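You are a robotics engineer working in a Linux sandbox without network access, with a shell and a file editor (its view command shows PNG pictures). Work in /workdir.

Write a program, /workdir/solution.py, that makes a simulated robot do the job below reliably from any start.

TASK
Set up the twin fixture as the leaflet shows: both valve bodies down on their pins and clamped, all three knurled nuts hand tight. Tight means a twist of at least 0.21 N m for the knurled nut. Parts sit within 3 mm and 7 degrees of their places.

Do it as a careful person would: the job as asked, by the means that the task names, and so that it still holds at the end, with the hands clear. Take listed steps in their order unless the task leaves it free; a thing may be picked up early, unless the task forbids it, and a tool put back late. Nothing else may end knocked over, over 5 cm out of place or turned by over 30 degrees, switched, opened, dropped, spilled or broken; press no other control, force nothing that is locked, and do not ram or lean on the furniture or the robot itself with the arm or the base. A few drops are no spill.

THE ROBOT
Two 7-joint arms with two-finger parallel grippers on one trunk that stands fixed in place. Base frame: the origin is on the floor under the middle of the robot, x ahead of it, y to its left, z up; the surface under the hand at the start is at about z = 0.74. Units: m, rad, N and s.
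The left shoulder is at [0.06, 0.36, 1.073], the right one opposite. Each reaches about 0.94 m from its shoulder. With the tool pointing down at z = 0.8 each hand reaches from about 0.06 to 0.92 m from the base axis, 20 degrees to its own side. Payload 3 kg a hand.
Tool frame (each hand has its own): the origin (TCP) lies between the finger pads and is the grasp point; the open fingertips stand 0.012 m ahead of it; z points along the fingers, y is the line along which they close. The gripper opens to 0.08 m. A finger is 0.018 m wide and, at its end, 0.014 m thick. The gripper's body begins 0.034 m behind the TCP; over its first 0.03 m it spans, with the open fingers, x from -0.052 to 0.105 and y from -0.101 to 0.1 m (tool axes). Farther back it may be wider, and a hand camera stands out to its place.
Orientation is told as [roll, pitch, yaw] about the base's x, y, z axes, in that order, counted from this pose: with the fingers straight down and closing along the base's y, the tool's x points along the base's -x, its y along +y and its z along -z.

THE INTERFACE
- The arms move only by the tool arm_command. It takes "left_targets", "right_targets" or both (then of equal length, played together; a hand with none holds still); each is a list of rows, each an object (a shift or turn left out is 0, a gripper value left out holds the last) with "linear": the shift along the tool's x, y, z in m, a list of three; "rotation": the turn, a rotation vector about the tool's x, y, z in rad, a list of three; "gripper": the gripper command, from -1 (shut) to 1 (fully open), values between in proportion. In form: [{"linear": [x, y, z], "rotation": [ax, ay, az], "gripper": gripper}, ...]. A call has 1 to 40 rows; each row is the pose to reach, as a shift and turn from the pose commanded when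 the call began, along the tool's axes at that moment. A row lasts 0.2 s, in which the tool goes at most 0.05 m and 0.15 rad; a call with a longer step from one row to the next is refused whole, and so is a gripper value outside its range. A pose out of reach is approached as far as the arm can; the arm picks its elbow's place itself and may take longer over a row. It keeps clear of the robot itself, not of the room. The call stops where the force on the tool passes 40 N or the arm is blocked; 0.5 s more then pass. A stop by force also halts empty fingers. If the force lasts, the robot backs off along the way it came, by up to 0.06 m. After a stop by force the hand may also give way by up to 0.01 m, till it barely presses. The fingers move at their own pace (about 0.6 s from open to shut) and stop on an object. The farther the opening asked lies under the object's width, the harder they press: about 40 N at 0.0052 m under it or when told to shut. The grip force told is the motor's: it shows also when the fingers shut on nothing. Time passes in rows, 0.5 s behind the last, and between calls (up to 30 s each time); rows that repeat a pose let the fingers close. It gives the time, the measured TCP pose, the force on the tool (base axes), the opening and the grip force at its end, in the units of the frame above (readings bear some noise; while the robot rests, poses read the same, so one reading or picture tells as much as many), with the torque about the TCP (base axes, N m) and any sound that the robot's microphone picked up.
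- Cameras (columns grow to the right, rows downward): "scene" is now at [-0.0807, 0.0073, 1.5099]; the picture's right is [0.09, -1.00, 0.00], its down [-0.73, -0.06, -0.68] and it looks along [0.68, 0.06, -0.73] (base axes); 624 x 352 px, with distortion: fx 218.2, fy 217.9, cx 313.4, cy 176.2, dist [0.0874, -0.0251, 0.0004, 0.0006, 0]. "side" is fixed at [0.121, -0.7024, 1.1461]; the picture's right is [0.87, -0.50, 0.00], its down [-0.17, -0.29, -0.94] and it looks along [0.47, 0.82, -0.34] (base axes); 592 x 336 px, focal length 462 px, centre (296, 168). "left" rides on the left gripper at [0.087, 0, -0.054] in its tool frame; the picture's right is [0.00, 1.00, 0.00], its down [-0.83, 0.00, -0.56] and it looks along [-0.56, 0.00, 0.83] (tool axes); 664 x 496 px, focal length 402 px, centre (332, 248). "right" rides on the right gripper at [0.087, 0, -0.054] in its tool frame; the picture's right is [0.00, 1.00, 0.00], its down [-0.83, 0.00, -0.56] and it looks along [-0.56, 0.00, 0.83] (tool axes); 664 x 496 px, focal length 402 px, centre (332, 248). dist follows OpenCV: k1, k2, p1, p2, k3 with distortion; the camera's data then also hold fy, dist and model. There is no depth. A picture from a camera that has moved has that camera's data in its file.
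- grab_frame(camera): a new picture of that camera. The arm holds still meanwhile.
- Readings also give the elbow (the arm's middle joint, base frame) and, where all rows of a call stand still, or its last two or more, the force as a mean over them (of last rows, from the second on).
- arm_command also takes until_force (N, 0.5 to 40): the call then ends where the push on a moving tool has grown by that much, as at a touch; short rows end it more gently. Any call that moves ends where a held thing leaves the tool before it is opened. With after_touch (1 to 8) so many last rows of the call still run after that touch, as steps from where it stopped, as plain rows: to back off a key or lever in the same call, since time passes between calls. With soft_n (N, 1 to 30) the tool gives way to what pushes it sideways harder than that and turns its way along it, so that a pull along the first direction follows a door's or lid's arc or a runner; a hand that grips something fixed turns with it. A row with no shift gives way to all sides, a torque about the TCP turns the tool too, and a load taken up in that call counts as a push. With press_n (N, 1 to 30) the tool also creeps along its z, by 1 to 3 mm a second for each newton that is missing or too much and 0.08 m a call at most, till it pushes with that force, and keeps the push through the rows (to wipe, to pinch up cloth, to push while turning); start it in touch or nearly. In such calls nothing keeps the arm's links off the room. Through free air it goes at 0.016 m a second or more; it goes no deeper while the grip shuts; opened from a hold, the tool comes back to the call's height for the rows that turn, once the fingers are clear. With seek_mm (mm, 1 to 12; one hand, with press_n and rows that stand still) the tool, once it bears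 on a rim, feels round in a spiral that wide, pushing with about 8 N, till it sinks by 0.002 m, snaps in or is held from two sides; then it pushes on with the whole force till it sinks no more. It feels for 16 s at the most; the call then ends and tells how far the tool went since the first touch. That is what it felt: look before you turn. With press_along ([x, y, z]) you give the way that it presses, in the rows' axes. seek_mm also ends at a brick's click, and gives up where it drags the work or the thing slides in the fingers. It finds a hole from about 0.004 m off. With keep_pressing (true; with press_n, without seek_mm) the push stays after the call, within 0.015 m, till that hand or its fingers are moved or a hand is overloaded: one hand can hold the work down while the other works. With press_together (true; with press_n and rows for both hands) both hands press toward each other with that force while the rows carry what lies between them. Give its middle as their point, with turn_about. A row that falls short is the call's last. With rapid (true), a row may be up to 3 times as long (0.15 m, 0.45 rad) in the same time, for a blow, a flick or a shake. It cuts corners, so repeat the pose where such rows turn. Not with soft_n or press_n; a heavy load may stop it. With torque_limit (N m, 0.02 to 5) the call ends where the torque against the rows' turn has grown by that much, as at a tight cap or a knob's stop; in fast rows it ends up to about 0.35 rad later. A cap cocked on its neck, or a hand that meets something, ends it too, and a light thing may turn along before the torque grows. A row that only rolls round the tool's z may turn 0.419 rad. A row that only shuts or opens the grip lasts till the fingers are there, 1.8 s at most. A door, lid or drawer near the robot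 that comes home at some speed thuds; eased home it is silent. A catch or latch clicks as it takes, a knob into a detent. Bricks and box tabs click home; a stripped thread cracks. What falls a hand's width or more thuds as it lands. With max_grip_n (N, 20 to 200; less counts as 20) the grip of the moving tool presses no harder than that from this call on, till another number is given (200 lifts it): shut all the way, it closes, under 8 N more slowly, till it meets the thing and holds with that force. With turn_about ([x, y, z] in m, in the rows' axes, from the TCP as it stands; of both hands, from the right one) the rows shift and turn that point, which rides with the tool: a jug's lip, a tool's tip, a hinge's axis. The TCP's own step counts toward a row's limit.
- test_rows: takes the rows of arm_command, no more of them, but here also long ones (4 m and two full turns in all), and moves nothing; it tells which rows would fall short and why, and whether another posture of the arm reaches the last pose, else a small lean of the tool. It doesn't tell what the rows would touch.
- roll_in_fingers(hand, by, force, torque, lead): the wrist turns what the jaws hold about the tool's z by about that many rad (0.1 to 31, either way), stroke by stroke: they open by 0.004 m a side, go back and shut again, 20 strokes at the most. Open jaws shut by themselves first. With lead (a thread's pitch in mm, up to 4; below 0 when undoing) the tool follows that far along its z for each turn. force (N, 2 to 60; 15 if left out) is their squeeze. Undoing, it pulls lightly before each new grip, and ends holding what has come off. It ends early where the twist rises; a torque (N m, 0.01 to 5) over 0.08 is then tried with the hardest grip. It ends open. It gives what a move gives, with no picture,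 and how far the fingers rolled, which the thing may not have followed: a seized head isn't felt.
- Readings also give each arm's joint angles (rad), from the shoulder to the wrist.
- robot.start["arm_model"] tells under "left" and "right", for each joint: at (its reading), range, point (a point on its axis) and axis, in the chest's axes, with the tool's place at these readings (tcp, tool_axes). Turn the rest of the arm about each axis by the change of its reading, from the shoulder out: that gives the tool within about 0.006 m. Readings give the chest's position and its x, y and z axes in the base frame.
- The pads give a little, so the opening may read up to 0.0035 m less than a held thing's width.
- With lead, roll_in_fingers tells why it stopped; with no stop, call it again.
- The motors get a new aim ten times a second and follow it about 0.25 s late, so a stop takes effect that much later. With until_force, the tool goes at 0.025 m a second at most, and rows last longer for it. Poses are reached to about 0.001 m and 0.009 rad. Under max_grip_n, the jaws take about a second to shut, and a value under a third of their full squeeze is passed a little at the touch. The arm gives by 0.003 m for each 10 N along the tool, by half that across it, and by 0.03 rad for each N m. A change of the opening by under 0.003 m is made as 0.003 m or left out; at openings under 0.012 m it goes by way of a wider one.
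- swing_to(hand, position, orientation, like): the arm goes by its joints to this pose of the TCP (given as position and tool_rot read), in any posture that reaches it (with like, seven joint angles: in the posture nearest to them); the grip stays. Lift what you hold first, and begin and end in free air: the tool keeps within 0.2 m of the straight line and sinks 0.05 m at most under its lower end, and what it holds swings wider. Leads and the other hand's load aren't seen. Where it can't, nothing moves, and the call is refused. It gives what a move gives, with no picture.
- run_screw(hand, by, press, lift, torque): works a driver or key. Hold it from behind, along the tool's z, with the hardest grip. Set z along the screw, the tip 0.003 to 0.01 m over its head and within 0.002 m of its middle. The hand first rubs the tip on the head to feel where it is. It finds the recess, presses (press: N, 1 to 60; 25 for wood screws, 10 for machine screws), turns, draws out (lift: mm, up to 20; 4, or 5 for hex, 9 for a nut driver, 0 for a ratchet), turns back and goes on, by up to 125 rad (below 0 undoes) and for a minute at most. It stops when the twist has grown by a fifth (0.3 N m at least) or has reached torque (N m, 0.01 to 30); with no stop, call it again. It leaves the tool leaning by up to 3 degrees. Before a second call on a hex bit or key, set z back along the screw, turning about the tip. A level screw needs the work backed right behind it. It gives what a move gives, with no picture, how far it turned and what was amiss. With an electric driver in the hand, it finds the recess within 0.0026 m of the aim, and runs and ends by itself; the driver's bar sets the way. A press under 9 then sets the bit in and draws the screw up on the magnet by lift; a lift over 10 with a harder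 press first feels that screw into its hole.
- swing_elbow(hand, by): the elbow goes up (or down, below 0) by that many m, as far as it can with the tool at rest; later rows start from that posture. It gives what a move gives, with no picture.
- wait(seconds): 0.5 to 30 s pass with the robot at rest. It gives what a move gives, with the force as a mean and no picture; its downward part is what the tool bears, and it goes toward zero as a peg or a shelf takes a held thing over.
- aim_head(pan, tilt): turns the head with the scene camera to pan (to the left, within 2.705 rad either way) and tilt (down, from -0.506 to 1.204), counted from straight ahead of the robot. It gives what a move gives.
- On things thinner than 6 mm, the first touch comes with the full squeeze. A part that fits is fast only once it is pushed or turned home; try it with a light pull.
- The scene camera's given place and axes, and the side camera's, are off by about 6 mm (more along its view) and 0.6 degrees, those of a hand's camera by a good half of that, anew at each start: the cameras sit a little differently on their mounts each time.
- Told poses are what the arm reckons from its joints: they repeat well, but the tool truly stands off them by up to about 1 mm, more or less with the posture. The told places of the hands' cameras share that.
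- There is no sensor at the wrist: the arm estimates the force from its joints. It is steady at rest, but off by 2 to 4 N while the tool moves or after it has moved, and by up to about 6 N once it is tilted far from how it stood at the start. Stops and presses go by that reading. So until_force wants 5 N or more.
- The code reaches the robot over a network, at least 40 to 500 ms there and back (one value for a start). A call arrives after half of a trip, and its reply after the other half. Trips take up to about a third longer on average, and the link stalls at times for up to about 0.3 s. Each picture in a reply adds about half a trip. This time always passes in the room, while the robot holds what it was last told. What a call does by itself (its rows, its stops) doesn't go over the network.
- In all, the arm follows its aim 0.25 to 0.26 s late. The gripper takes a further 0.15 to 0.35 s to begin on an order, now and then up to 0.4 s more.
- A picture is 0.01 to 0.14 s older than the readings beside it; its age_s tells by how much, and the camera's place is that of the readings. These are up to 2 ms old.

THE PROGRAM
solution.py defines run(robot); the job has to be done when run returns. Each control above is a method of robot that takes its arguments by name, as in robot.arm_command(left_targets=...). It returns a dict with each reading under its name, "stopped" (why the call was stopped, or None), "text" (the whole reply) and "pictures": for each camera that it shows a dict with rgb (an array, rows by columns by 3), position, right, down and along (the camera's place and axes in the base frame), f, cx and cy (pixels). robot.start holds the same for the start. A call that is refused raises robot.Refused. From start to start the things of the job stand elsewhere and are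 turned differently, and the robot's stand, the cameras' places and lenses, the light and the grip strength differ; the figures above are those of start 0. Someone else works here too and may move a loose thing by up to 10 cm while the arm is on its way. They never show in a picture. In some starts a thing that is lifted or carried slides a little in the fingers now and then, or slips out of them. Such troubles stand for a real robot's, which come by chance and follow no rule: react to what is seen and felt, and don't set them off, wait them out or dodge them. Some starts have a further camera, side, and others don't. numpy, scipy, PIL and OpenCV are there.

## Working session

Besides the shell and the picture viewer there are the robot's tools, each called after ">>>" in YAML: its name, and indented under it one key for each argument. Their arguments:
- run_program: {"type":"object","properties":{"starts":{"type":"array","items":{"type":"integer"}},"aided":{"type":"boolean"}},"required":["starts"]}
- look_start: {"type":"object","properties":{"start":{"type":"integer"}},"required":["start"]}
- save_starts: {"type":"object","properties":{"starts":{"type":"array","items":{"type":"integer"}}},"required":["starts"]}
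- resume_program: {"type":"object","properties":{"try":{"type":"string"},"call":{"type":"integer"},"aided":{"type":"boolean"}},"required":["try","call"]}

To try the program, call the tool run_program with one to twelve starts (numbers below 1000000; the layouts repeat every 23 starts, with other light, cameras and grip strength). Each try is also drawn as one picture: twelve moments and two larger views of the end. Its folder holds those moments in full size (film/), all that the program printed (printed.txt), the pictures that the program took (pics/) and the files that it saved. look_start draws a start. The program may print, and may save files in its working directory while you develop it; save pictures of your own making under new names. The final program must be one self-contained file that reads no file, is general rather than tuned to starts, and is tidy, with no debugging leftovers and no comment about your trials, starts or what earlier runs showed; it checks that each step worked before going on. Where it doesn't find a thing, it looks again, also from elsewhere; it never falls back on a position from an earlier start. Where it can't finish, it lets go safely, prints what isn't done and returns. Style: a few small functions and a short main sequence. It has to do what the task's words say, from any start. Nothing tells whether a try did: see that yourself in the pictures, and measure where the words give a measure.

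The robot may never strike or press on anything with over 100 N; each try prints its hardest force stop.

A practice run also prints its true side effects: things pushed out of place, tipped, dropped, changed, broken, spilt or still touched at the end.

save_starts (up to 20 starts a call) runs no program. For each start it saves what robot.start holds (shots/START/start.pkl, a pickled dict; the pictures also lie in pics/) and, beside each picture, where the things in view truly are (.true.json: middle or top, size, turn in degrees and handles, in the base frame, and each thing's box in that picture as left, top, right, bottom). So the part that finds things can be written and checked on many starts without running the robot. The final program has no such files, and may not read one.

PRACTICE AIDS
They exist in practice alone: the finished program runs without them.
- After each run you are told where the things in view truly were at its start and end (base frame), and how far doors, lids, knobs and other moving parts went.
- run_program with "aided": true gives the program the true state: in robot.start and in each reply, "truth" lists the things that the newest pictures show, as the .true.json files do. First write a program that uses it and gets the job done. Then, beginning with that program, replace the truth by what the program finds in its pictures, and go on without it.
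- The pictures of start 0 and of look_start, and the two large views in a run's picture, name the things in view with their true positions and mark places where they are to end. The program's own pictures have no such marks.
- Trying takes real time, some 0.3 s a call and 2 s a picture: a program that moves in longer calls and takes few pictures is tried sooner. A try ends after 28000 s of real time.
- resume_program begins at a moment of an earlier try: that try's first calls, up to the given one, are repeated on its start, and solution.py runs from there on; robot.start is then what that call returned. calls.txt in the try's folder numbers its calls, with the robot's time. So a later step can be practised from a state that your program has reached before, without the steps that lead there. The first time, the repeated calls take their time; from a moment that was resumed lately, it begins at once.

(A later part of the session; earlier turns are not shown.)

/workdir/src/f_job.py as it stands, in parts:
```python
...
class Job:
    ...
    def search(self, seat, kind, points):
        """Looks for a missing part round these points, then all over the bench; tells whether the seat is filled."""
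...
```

```bash
cd /workdir; cut -c1-150 runs/013_start0/printed.txt
```

```text
#2 t688 open yaw 0.004 T [0.17, -0.08, -0.11] F [0.1, -0.4, -1.2] w 0.0442 0.1 [0.6407, -0.0041, 0.8264] [([0.64, -0.004, 0.816], 144.0)]
#3 t690 free + yaw -0.096 T [0.3, -0.1, 0.02] F [0.1, -1.3, -1.1] w 0.0442 0.1 [0.6406, -0.004, 0.8264] 
#4 t690 free + yaw -0.122 T [0.22, -0.13, 0.01] F [-0.2, -0.7, -1.8] w 0.0442 0.0 [0.6405, -0.0038, 0.8264] 
#5 t691 free - yaw -0.028 T [-0.02, -0.04, 0.01] F [0.2, -0.2, -1.2] w 0.0442 0.2 [0.6404, -0.0046, 0.8264] 
#6 t692 free - yaw 0.003 T [0.1, 0.02, 0.1] F [-0.5, -0.6, -1.0] w 0.0442 0.1 [0.6405, -0.004, 0.8267] 
#8 t694 free + yaw 0.007 T [0.12, -0.02, 0.03] F [-0.5, 0.5, -2.0] w 0.0442 0.0 [0.6406, -0.0043, 0.8266] 
#9 t695 shut yaw 0.005 T [0.24, -0.07, 0.02] F [-0.5, 1.9, -2.3] w 0.029 40.1 [0.6407, -0.0041, 0.8266] 
#10 t696 +0 yaw -0.010 T [0.02, 0.02, 0.41] F [-0.5, 0.9, -1.8] w 0.029 40.1 [0.6406, -0.0041, 0.8266] 
#11 t697 +1 yaw -0.030 T [0.14, 0.14, 0.41] F [0.5, 0.7, -2.1] w 0.029 40.0 [0.6406, -0.0041, 0.8266] 
#12 t698 +2 yaw -0.056 T [-0.1, -0.08, 0.45] F [-2.1, -0.2, -0.1] w 0.029 40.0 [0.6407, -0.0041, 0.8266] 
#14 t699 +3 yaw -0.080 T [-0.04, -0.1, 0.38] F [0.1, 0.9, -2.3] w 0.0293 40.5 [0.6407, -0.0041, 0.8266] [([0.64, -0.004, 0.816], 141.0)]
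#15 t700 +4 yaw -0.112 T [-0.02, 0.0, 0.27] F [1.0, 1.9, -1.7] w 0.0293 40.1 [0.6407, -0.0041, 0.8266] 
#16 t700 +5 yaw -0.131 T [-0.31, 0.09, 0.24] F [-0.4, 1.3, -0.5] w 0.0293 39.8 [0.6407, -0.0041, 0.8266] 
#17 t701 +6 yaw -0.161 T [0.07, -0.07, 0.17] F [1.4, 1.3, -1.5] w 0.0293 39.9 [0.6406, -0.0042, 0.8265] 
#19 t702 +7 yaw -0.187 T [-0.2, 0.02, 0.19] F [1.7, 1.4, -2.0] w 0.0293 39.6 [0.6406, -0.0042, 0.8265] [([0.64, -0.004, 0.816], 140.0)]
#20 t703 +8 yaw -0.244 T [0.32, 0.03, 0.31] F [0.6, -1.9, -1.3] w 0.0293 39.9 [0.6407, -0.0042, 0.8265] 
#21 t704 +9 yaw -0.311 T [0.32, 0.05, 0.09] F [-0.6, -2.7, -2.0] w 0.029 39.9 [0.6406, -0.0043, 0.8265] 
#22 t704 +10 yaw -0.370 T [0.03, -0.01, 0.06] F [-0.1, -0.4, -1.3] w 0.0288 40.1 [0.6405, -0.0043, 0.8265] 
#24 t705 +11 yaw -0.428 T [0.04, 0.13, 0.13] F [-0.1, -0.8, -2.0] w 0.0286 40.4 [0.6406, -0.0044, 0.8265] [([0.64, -0.004, 0.816], 139.0)]
#25 t706 +12 yaw -0.484 T [0.15, 0.02, 0.48] F [-0.3, -1.3, -1.1] w 0.0286 39.8 [0.6405, -0.0044, 0.8265] 
#26 t707 +13 yaw -0.538 T [-0.04, 0.16, 0.52] F [0.1, -0.7, -0.1] w 0.0286 39.9 [0.6404, -0.0044, 0.8265] 
#27 t708 +14 yaw -0.599 T [0.29, -0.3, 0.54] F [-1.6, -2.4, -0.7] w 0.0288 40.1 [0.6404, -0.0044, 0.8265] 
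#29 t709 +15 yaw -0.665 T [-0.09, 0.37, 0.28] F [1.7, -1.1, -1.3] w 0.0288 39.7 [0.6404, -0.0045, 0.8265] [([0.64, -0.004, 0.816], 133.0)]
#30 t710 -0 yaw -0.653 T [0.2, 0.12, -0.25] F [-1.0, -1.8, -1.0] w 0.0288 39.9 [0.6404, -0.0045, 0.8264] 
#31 t711 -1 yaw -0.626 T [0.09, 0.26, -0.1] F [1.2, -0.6, -0.8] w 0.0288 40.0 [0.6406, -0.0046, 0.8265] 
#32 t711 -2 yaw -0.604 T [0.26, 0.03, -0.11] F [1.1, -0.9, -1.4] w 0.0286 39.8 [0.6406, -0.0046, 0.8265] 
#34 t712 -3 yaw -0.581 T [0.15, 0.28, -0.09] F [0.2, -4.1, 0.3] w 0.0286 40.1 [0.6404, -0.0044, 0.8264] [([0.64, -0.004, 0.816], 134.0)]
#35 t713 -4 yaw -0.557 T [0.16, 0.31, -0.16] F [1.8, -1.6, -1.3] w 0.0286 39.9 [0.6403, -0.0043, 0.8264] 
#36 t714 -5 yaw -0.538 T [0.16, 0.23, -0.23] F [0.8, -0.9, -1.8] w 0.0286 40.3 [0.6402, -0.0042, 0.8264] 
#37 t715 -6 yaw -0.508 T [0.11, 0.37, -0.39] F [0.9, -1.4, -0.4] w 0.0286 39.6 [0.6403, -0.0043, 0.8264] 
#39 t716 -7 yaw -0.490 T [0.12, 0.3, -0.45] F [1.0, -1.4, -0.3] w 0.0286 40.0 [0.6404, -0.0043, 0.8265] [([0.64, -0.004, 0.816], 136.0)]
#40 t716 -8 yaw -0.424 T [-0.09, 0.25, -0.22] F [1.7, 0.8, -0.7] w 0.0286 40.3 [0.6404, -0.0043, 0.8265] 
#41 t717 -9 yaw -0.370 T [0.04, 0.05, -0.24] F [1.2, 0.8, -0.7] w 0.0286 39.8 [0.6404, -0.0042, 0.8265] 
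#42 t718 -10 yaw -0.306 T [0.12, -0.03, -0.38] F [1.7, 1.1, -1.0] w 0.0286 39.4 [0.6405, -0.0042, 0.8265] 
#44 t719 -11 yaw -0.243 T [0.37, -0.01, -0.32] F [0.8, 1.2, -0.5] w 0.0286 40.4 [0.6405, -0.0042, 0.8265] [([0.64, -0.004, 0.816], 149.0)]
#45 t720 -12 yaw -0.185 T [0.32, 0.17, -0.47] F [-0.7, -0.4, 0.4] w 0.0286 40.2 [0.6405, -0.0042, 0.8265] 
#46 t721 -13 yaw -0.122 T [0.1, 0.03, -0.42] F [0.4, 0.4, -0.6] w 0.0286 39.8 [0.6405, -0.0041, 0.8265] 
#47 t721 -14 yaw -0.061 T [0.03, -0.03, -0.24] F [-0.7, 0.7, -1.2] w 0.0286 40.2 [0.6405, -0.0041, 0.8265] 
#49 t722 -15 yaw 0.002 T [0.01, 0.09, -0.18] F [-0.5, 1.6, -0.4] w 0.0286 39.7 [0.6405, -0.0041, 0.8265] [([0.64, -0.004, 0.816], 163.0)]
#50 t723 +0 yaw -0.030 T [-0.08, 0.09, 0.14] F [0.1, 1.3, -0.8] w 0.0286 39.8 [0.6405, -0.0041, 0.8265] 
#51 t724 +1 yaw -0.066 T [-0.15, 0.16, 0.27] F [0.8, 0.4, -1.2] w 0.0286 39.5 [0.6404, -0.0041, 0.8265] 
#53 t725 +2 yaw -0.107 T [-0.01, 0.11, 0.32] F [1.1, 0.3, -1.6] w 0.0286 39.7 [0.6404, -0.0041, 0.8265] [([0.64, -0.004, 0.816], 158.0)]
#54 t726 +3 yaw -0.143 T [0.01, 0.1, 0.29] F [1.0, 0.6, -1.5] w 0.0286 39.5 [0.6404, -0.0042, 0.8265] 
#55 t726 +4 yaw -0.185 T [0.05, 0.14, 0.26] F [1.7, 1.0, -1.3] w 0.0286 40.0 [0.6404, -0.0042, 0.8265] 
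#57 t727 +5 yaw -0.225 T [0.03, -0.01, 0.22] F [0.4, 0.5, -1.6] w 0.0286 39.6 [0.6404, -0.0042, 0.8265] [([0.64, -0.004, 0.816], 152.0)]
#58 t728 +6 yaw -0.259 T [-0.09, 0.07, 0.32] F [0.0, -0.1, -1.7] w 0.0286 40.1 [0.6404, -0.0042, 0.8265] 
#59 t729 +7 yaw -0.300 T [0.0, -0.02, 0.42] F [-0.9, -0.8, -0.4] w 0.0286 39.8 [0.6404, -0.0042, 0.8265] 
#61 t730 +8 yaw -0.342 T [-0.03, -0.01, 0.44] F [0.0, -0.4, -0.8] w 0.0286 39.6 [0.6404, -0.0042, 0.8265] [([0.64, -0.004, 0.816], 147.0)]
#62 t731 +9 yaw -0.384 T [0.04, -0.03, 0.41] F [0.5, 1.0, -1.1] w 0.0286 40.2 [0.6403, -0.0042, 0.8265] 
#63 t732 +10 yaw -0.419 T [-0.16, -0.08, 0.45] F [0.2, 1.6, -0.9] w 0.0286 39.8 [0.6403, -0.0043, 0.8264] 
#65 t732 +11 yaw -0.459 T [-0.07, 0.04, 0.46] F [3.0, 1.4, -1.6] w 0.0286 39.7 [0.6403, -0.0043, 0.8264] [([0.64, -0.004, 0.816], 141.0)]
#66 t733 +12 yaw -0.501 T [-0.27, 0.24, 0.45] F [0.4, 0.1, -0.5] w 0.0286 39.5 [0.6403, -0.0043, 0.8264] 
#67 t734 +13 yaw -0.536 T [0.04, -0.03, 0.51] F [0.6, 0.7, -1.5] w 0.0288 39.9 [0.6403, -0.0043, 0.8264] 
#69 t735 +14 yaw -0.574 T [0.16, -0.02, 0.43] F [-0.3, -0.6, -0.7] w 0.0288 40.5 [0.6403, -0.0043, 0.8264] [([0.64, -0.004, 0.816], 136.0)]
#70 t736 +15 yaw -0.620 T [0.02, 0.22, 0.27] F [3.5, 2.1, -2.2] w 0.0288 40.4 [0.6402, -0.0043, 0.8264] 
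#71 t737 +16 yaw -0.662 T [0.03, 0.09, 0.32] F [0.9, 0.1, -2.7] w 0.029 40.0 [0.6403, -0.0044, 0.8264] 
#73 t738 +17 yaw -0.700 T [0.12, 0.21, 0.41] F [0.4, -0.8, -2.4] w 0.029 40.7 [0.64, -0.0042, 0.8264] [([0.64, -0.004, 0.816], 134.0)]
#74 t739 +18 yaw -0.742 T [-0.21, 0.33, 0.27] F [-0.8, 0.0, -0.2] w 0.0293 40.5 [0.6399, -0.0042, 0.8263] 
#75 t740 +19 yaw -0.785 T [-0.09, 0.28, 0.33] F [0.9, 1.2, -1.5] w 0.0293 40.0 [0.6402, -0.0045, 0.8263] 
#77 t740 +20 yaw -0.822 T [0.13, 0.04, 0.25] F [-0.9, -1.8, 0.4] w 0.0293 40.0 [0.6403, -0.0046, 0.8263] [([0.64, -0.004, 0.816], 134.0)]
#78 t741 +21 yaw -0.864 T [0.1, 0.2, 0.18] F [0.8, -0.8, -0.8] w 0.0293 40.4 [0.64, -0.0043, 0.8263] 
#79 t742 +22 yaw -0.909 T [-0.01, 0.01, 0.28] F [1.9, 1.0, -1.7] w 0.029 40.2 [0.64, -0.0043, 0.8263] 
#81 t743 +23 yaw -0.951 T [0.17, -0.02, 0.13] F [-2.3, -2.5, -1.0] w 0.029 39.9 [0.6402, -0.0047, 0.8262] [([0.64, -0.004, 0.816], 134.0)]
```

```bash
cd /workdir; cat > brief.py <<'EOF'
import sys,re
# anomalies only
for d in sys.argv[1:]:
    print('=====',d);last=None;shown=None;pecks=0
    for l in open(f'{d}/printed.txt'):
        l=l.rstrip();t=re.sub(r'^#\d+ t\d+ ','',l);bad=False
        if not t.startswith('   ') and '->' in t and l.startswith('#'):
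            last=l;pecks=0
            if 'STOPOVER' in t or float(re.search(r' c([\d.]+)',t)[1])>4:print(l);shown=l
            continue
        v=[float(x) for x in re.findall(r'-?\d+\.\d*',t)]
        if t.startswith('   located'):bad=max(map(abs,v[:3]))>4 or v[4]<0.55
        elif t.startswith('   in hand'):bad=max(map(abs,v[:3]))>2.6 or max(map(abs,v[3:6]))>2 or v[6]<0.55
        elif t.startswith('   feel'):bad=abs(v[2])>1.5
        elif t.startswith('   seated'):bad='False' in t or v[3]<0.5
        elif t.startswith('   roll'):bad=not(t.endswith('None') or 'asked' in t)
        elif t.startswith('survey'):l=l[:40]+l[l.index('leaflet'):];bad=True
        else:bad=True
        if bad:
            if last and shown!=last and not t.startswith(('end','Done','Not','   twist')):print(last);shown=last
            print(re.sub(r' +',' ',l.replace('array','').replace('; the commanded pose is now the measured one',''))[:260])
EOF
python3 brief.py runs/012*; grep -h 'finger_force' runs/012_start*/texts.txt | awk '$2>20{print int($2)}' | sort -n | uniq -c | tr '\n' ' '
```

```text
===== runs/012_start0
#35 t55 survey [640.7 99.7 761.2 0. leaflet 20 [('loca', 4), ('valv', 2), ('heel', 2), ('brid', 1), ('stra', 2), ('wash', 3), ('knur', 3)]
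#74 t150 locating pin left c0.5 w8 (0.574,0.575,0.038) y-28 p-0 st0.478 w-0.1 -> (0.641,0.172,0.046) y-60 p-0 st0.529 w0.1
#82 t169 feel True [ 0.1 1. 11.3] F [-0.6, -0.6, -0.2]
#140 t285 bridge clamp right c1.3 w26 (0.829,-0.230,0.020) y99 p-0 st0.700 w0.8 -> (0.641,0.100,0.065) y90 p-0 st0.655 w0.1
#148 t308 feel True [1.5 0.6 4.6] F [0.9, -0.5, -1.3]
#151 t311 feel True [1.2 0.9 4.5] F [0.3, -0.6, -1.5]
#154 t314 feel True [ 1.6 -0.1 4.6] F [-0.6, -1.1, -1.3]
#157 t317 feel True [0.8 1.3 3.3] F [-0.8, -1.3, -1.7]
#160 t320 feel True [0.7 0.5 4.3] F [-0.4, -1.0, -0.6]
#163 t322 feel True [ 1.2 -0.2 4.5] F [-0.7, -1.1, 0.0]
#170 t329 strap clamp right c9.0 w26 (0.885,-0.181,0.016) y54 p-25 st0.714 w-0.1 -> (0.641,-0.039,0.066) y90 p-25 st0.547 w0.3
#182 t361 strap clamp STOPOVER right c115.6 w70 (0.511,-0.095,0.018) y-19 p45 st0.569 w-1.6 -> (0.586,0.220,0.043) y0 p-45 st0.634 w-1.6
strap clamp: it is not where it was seen
#192 t383 seated False [0. 0. 0.] 0.0
#192 t383 seated False [0. 0. 0.] 0.0
#192 t383 seated False [0. 0. 0.] 0.0
#192 t383 search -> False [(([ 498.7, -100.9, 747.2]), 0.99, 1)] TRUE [([0.64, -0.011, 0.796], 0), ([0.498, -0.101, 0.746], 0)]
#207 t423 washer right c0.0 w23 (0.730,-0.313,0.032) y62 p-0 st0.591 w0.2 -> (0.641,-0.004,0.079) y90 p-0 st0.595 w0.2
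#215 t442 feel False [ 0.5 0.5 -2.9] F [1.1, -1.0, 0.4]
#219 t444 washer right c0.0 w23 (0.712,-0.256,0.032) y61 p-0 st0.580 w0.1 -> (0.641,0.100,0.079) y90 p-0 st0.654 w0.1
#227 t463 feel False [ 1. -0.1 -2.4] F [0.4, -1.0, -1.3]
#231 t466 washer right c1.6 w23 (0.694,-0.200,0.032) y46 p-10 st0.548 w-0.2 -> (0.640,0.203,0.079) y45 p-10 st0.689 w-0.8
#239 t486 feel False [ 0.6 0.4 -2.8] F [0.6, -0.4, 1.0]
#274 t875 knurled nut left c0.1 w30 (0.537,0.087,0.019) y-16 p-0 st0.473 w1.0 -> (0.641,0.204,0.094) y-60 p-0 st0.514 w0.0
#316 t1535 roll [638.2 99.3 828.3] 4.625 5 the force on the tool passed its limit at 40 N (the readings are from after the stop)
Done: all parts are seated and the nuts are tight.
#329 t1621 end
===== runs/012_start16
#35 t54 survey [739.2 -51.5 759.6 0. leaflet 20 [('loca', 4), ('valv', 2), ('heel', 2), ('brid', 1), ('stra', 2), ('wash', 3), ('knur', 3)]
#74 t151 locating pin STOPOVER left c17.0 w8 (0.945,0.299,0.039) y180 p40 st0.713 w-2.3 -> (0.620,0.103,0.039) y-90 p40 st0.610 w-0.4
#124 t277 heel post right c0.4 w16 (0.558,0.172,0.039) y88 p-0 st0.647 w-0.1 -> (0.739,-0.186,0.047) y75 p-0 st0.618 w0.3
#132 t299 feel True [ 1.5 0.6 10.3] F [0.4, -0.7, -0.7]
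#135 t301 feel True [ 0.9 -1.5 11.7] F [2.5, -0.8, 0.7]
#156 t345 bridge clamp right c0.3 w26 (0.581,-0.109,0.018) y4 p-0 st0.502 w-1.2 -> (0.739,-0.052,0.063) y90 p-0 st0.661 w0.4
#168 t370 test: right hand would fall short: row 6, 7, 8, 9 (row 6: joint 3, 7 at its end (1 is at the shoulder); short by 0.012 m and 1.134 rad; another posture of the arm reaches the last pose)
#169 t370 test: right hand would fall short: row 6, 7 (row 6: joint 3, 7 at its end (1 is at the shoulder); short by 0.012 m and 1.134 rad; another posture of the arm reaches the last pose)
#170 t370 test: right hand would fall short: row 10, 11 (row 10: joint 3, 7 at its end (1 is at the shoulder); short by 0.005 m and 0.908 rad; another posture of the arm reaches the last pose)
#172 t370 test: right hand would fall short: row 6, 7, 8, 9 (row 6: joint 3, 7 at its end (1 is at the shoulder); short by 0.009 m and 0.995 rad; another posture of the arm reaches the last pose)
#173 t370 test: right hand would fall short: row 6, 7 (row 6: joint 3, 7 at its end (1 is at the shoulder); short by 0.009 m and 0.995 rad; another posture of the arm reaches the last pose)
#198 t413 washer right c0.1 w23 (0.821,-0.399,0.031) y-13 p-0 st0.681 w-1.0 -> (0.739,-0.156,0.077) y90 p-0 st0.623 w0.5
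#206 t432 feel False [ 0.4 -0.1 -3.4] F [0.5, -1.4, 1.1]
#210 t435 washer right c0.3 w23 (0.829,-0.338,0.031) y-13 p-0 st0.688 w-1.0 -> (0.739,-0.052,0.077) y90 p-0 st0.660 w0.4
#218 t455 feel False [ 0.2 -0.2 -2.3] F [-0.1, 0.9, 2.9]
#222 t458 washer right c1.7 w23 (0.834,-0.279,0.031) y18 p-5 st0.681 w-0.6 -> (0.739,0.052,0.077) y30 p-5 st0.691 w-0.8
#230 t479 feel False [ 1.3 0.1 -2.1] F [2.8, 1.1, 2.1]
#264 t865 knurled nut STOPOVER right c6.6 w30 (0.846,-0.112,0.021) y179 p15 st0.702 w2.0 -> (0.619,0.111,0.021) y105 p15 st0.676 w0.3
Done: all parts are seated and the nuts are tight.
#308 t1314 end
===== runs/012_start2
#35 t64 survey [589.4 -50.7 760.2 0. leaflet 20 [('loca', 4), ('valv', 2), ('heel', 2), ('brid', 1), ('stra', 2), ('wash', 3), ('knur', 3)]
#37 t86 locating pin right c0.5 w8 (0.497,0.005,0.037) y89 p-0 st0.489 w0.1 -> (0.589,-0.123,0.045) y75 p-0 st0.499 w0.1
#45 t108 feel True [ 1. -0.4 9.9] F [2.1, 0.9, 2.0]
#47 t110 in hand [-0.5 -0.7 0.1] [-0. 5.4 0. ] sc 0.68 w 7.0 true [(([ 0.4, -2.2, 1.9]), -113.0, 0)]
#77 t175 locating pin STOPOVER left c16.5 w18 (0.496,0.076,0.017) y-1 p-25 st0.398 w1.4 -> (0.540,-0.106,0.045) y-135 p65 st0.633 w-0.8
#84 t201 in hand [ 1.4 1.5 -2.3] [-0. 8.7 -0. ] sc 0.97 w 16.6 true [(([ 0.1, -0. , 1.5]), 123.0, 0)]
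#173 t398 strap clamp right c0.5 w26 (0.625,-0.514,0.014) y-17 p-0 st0.510 w-0.8 -> (0.589,0.060,0.064) y90 p-0 st0.591 w0.1
strap clamp: it is not where it was seen
#183 t419 seated False [0. 0. 0.] 0.0
#183 t419 seated False [0. 0. 0.] 0.0
#183 t419 seated False [0. 0. 0.] 0.0
#183 t419 search -> False [(([ 628.7, -584.4, 746.2]), 0.86, 1)] TRUE [([0.63, -0.584, 0.746], 0), ([0.59, -0.161, 0.796], 0)]
#184 t419 strap clamp right c2.3 w26 (0.653,-0.589,0.016) y-11 p5 st0.575 w-0.6 -> (0.589,0.085,0.066) y90 p5 st0.618 w0.1
#191 t441 in hand [-0.1 0.9 -3.5] [ 0. -6.3 -0.1] sc 0.86 w 26.0 true [(([0.8, 0.2, 0. ]), -90.0, 7)]
#196 t451 washer right c0.3 w23 (0.665,-0.415,0.031) y-46 p-0 st0.529 w-1.5 -> (0.589,-0.155,0.078) y90 p-0 st0.482 w0.4
#204 t475 feel False [-0.1 -0.8 -2.8] F [0.7, -1.0, 0.9]
#208 t478 washer right c0.2 w23 (0.658,-0.355,0.031) y117 p-0 st0.519 w1.2 -> (0.589,-0.051,0.078) y90 p-0 st0.527 w0.3
#216 t499 feel False [ 0.1 -0.5 -2.9] F [0.6, 1.0, -0.5]
#219 t502 seated False [ 0.2 -0.1 -0. ] 0.43 true [(([ 0.6, -0.3, -0.5]), -109.0, 0)]
#225 t517 search -> True [(([ 649.7, -295.2, 763. ]), 0.57, 1)] TRUE [([0.651, -0.296, 0.763], 0), ([0.59, -0.051, 0.804], 0), ([0.59, -0.155, 0.804], 0)]
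#226 t517 washer right c0.3 w23 (0.650,-0.295,0.031) y135 p-0 st0.514 w1.5 -> (0.589,0.053,0.078) y75 p-0 st0.586 w-0.1
#234 t540 feel False [ 0.1 -1.1 -3.2] F [1.0, 0.6, -0.7]
#254 t737 knurled nut left c0.0 w30 (0.424,-0.118,0.018) y-93 p-0 st0.524 w0.1 -> (0.589,-0.051,0.093) y-90 p-0 st0.583 w-0.1
#256 t745 located [-0.3 -0.2 0. ] 0.0deg sc 0.50 loose 2 true [(([ 0.6, 1.3, -0.4]), -1.0, 0)]
#270 t926 knurled nut STOPOVER right c4.9 w30 (0.886,-0.421,0.018) y-2 p-20 st0.692 w-0.7 -> (0.468,-0.252,0.018) y60 p-20 st0.321 w0.0
#281 t951 knurled nut right c0.0 w30 (0.469,-0.251,0.018) y60 p-0 st0.353 w0.0 -> (0.589,0.053,0.093) y90 p-0 st0.585 w0.1
#287 t964 STOP [479.8 -82.8 807.1] 0.0 stopped in row 9 (right hand): the held thing left the tool
knurled nut: stopped in row 9 (right hand): the held thing left the tool
#295 t981 seated False [-2.2 -1. -0.1] 0.37
#295 t981 seated False [0. 0. 0.] 0.0
#295 t981 seated False [-1.3 -3.1 -0.1] 0.48
#295 t981 search -> False [(([ 476.1, -133.5, 749.4]), 0.82, 1)] TRUE [([0.59, -0.05, 0.816], 0), ([0.59, -0.154, 0.816], 0)]
Done: all parts are seated and the nuts are tight.
#347 t1720 end
===== runs/012_start6
#35 t56 survey [639.9 -0.7 761.2 0. leaflet 20 [('loca', 4), ('valv', 2), ('heel', 2), ('brid', 1), ('stra', 2), ('wash', 3), ('knur', 3)]
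#75 t167 locating pin STOPOVER right c15.8 w18 (0.539,-0.018,0.018) y1 p-30 st0.457 w-1.4 -> (0.591,0.055,0.046) y135 p60 st0.612 w0.9
#112 t256 valve body right c0.7 w50 (0.488,0.251,0.019) y95 p-0 st0.667 w-0.1 -> (0.640,0.050,0.049) y90 p-0 st0.627 w0.2
#119 t274 in hand [ 0.4 1.3 -2.7] [-0.2 -0.1 -0. ] sc 0.91 w 49.9 true [(([ 0.5, 0.4, -0.5]), -90.0, 0)]
#137 t313 heel post left c12.8 w16 (0.523,0.361,0.018) y-5 p-30 st0.336 w0.7 -> (0.646,0.139,0.046) y45 p60 st0.662 w1.9
#141 t328 feel True [ 0.7 0.5 25.4] F [2.2, 2.5, 1.2]
heel post: the fingers met something
#149 t344 seated False [0. 0. 0.] 0.0
#149 t344 seated False [0. 0. 0.] 0.0
#149 t344 seated False [0. 0. 0.] 0.0
#149 t344 search -> False [(([536.2, 359.8, 749. ]), 0.85, 0)] TRUE [([0.536, 0.361, 0.748], 90), ([0.64, -0.134, 0.772], 0)]
#150 t344 test: left hand would fall short: row 4, 5, 6, 7, 8, 9, 10, 11 (row 4: joint 1, 3, 5 at its end (1 is at the shoulder); short by 0.017 m and 0.244 rad; another posture of the arm reaches the last pose)
#151 t344 test: left hand would fall short: row 4, 5 (row 4: joint 1, 3, 5 at its end (1 is at the shoulder); short by 0.017 m and 0.244 rad; another posture of the arm reaches the last pose)
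#152 t344 heel post STOPOVER left c14.4 w16 (0.529,0.360,0.016) y-5 p-0 st0.396 w0.7 -> (0.475,0.274,0.016) y45 p-0 st0.353 w1.8
#158 t378 STOP [488.1 295.6 771.3] 0.0 stopped in row 8 (left hand): the held thing left the tool
heel post: stopped in row 8 (left hand): the held thing left the tool
#166 t390 seated False [0. 0. 0.] 0.0
#166 t390 seated False [0. 0. 0.] 0.0
#166 t390 seated False [0. 0. 0.] 0.0
#166 t390 search -> False [(([503.8, 332.2, 749. ]), 0.81, 0)] TRUE [([0.504, 0.333, 0.748], 90), ([0.64, -0.134, 0.772], 0)]
#167 t390 heel post STOPOVER left c13.9 w16 (0.492,0.328,0.018) y20 p-30 st0.313 w1.2 -> (0.445,0.232,0.038) y-60 p60 st0.513 w0.1
#179 t426 heel post right c0.4 w16 (0.440,0.240,0.040) y105 p-0 st0.628 w0.0 -> (0.640,0.133,0.048) y90 p-0 st0.678 w0.1
#186 t444 in hand [ 0.1 2.7 -2.6] [-0.7 2.1 0. ] sc 0.73 w 14.9 true [(([ 0.1, -2. , 1.1]), -16.0, 1)]
#187 t449 feel True [ 0.5 0.9 -1.6] F [1.2, 3.3, 0.2]
#203 t476 strap clamp right c0.3 w26 (0.498,-0.352,0.015) y70 p-0 st0.367 w0.4 -> (0.640,-0.112,0.065) y90 p-0 st0.546 w0.4
#210 t492 in hand [ 0.4 0.8 -3.2] [ 0. -1.7 -0.2] sc 0.79 w 25.7 true [(([0.2, 1.1, 0.3]), 90.0, 2)]
#227 t523 washer right c0.1 w23 (0.742,-0.406,0.032) y104 p-0 st0.603 w1.1 -> (0.640,-0.105,0.079) y90 p-0 st0.548 w0.4
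#235 t543 feel False [ 0.8 -0.7 -3.8] F [-1.0, -1.7, -0.3]
#239 t545 washer right c0.3 w23 (0.758,-0.348,0.032) y135 p-0 st0.617 w1.6 -> (0.640,-0.001,0.079) y90 p-0 st0.596 w0.2
#247 t566 feel False [ 0.9 -0.7 -3.2] F [-0.6, 0.4, -1.2]
#251 t569 washer right c0.8 w23 (0.775,-0.290,0.032) y1 p-0 st0.637 w-0.9 -> (0.640,0.103,0.079) y90 p-0 st0.656 w0.1
#259 t591 feel False [ 0.7 0. -3.4] F [0.5, -0.2, -1.6]
Done: all parts are seated and the nuts are tight.
#337 t1594 end
      1 20      25 24      35 25       1 27       5 37       5 38      45 39      64 40       4 41      27 42      34 43 
```

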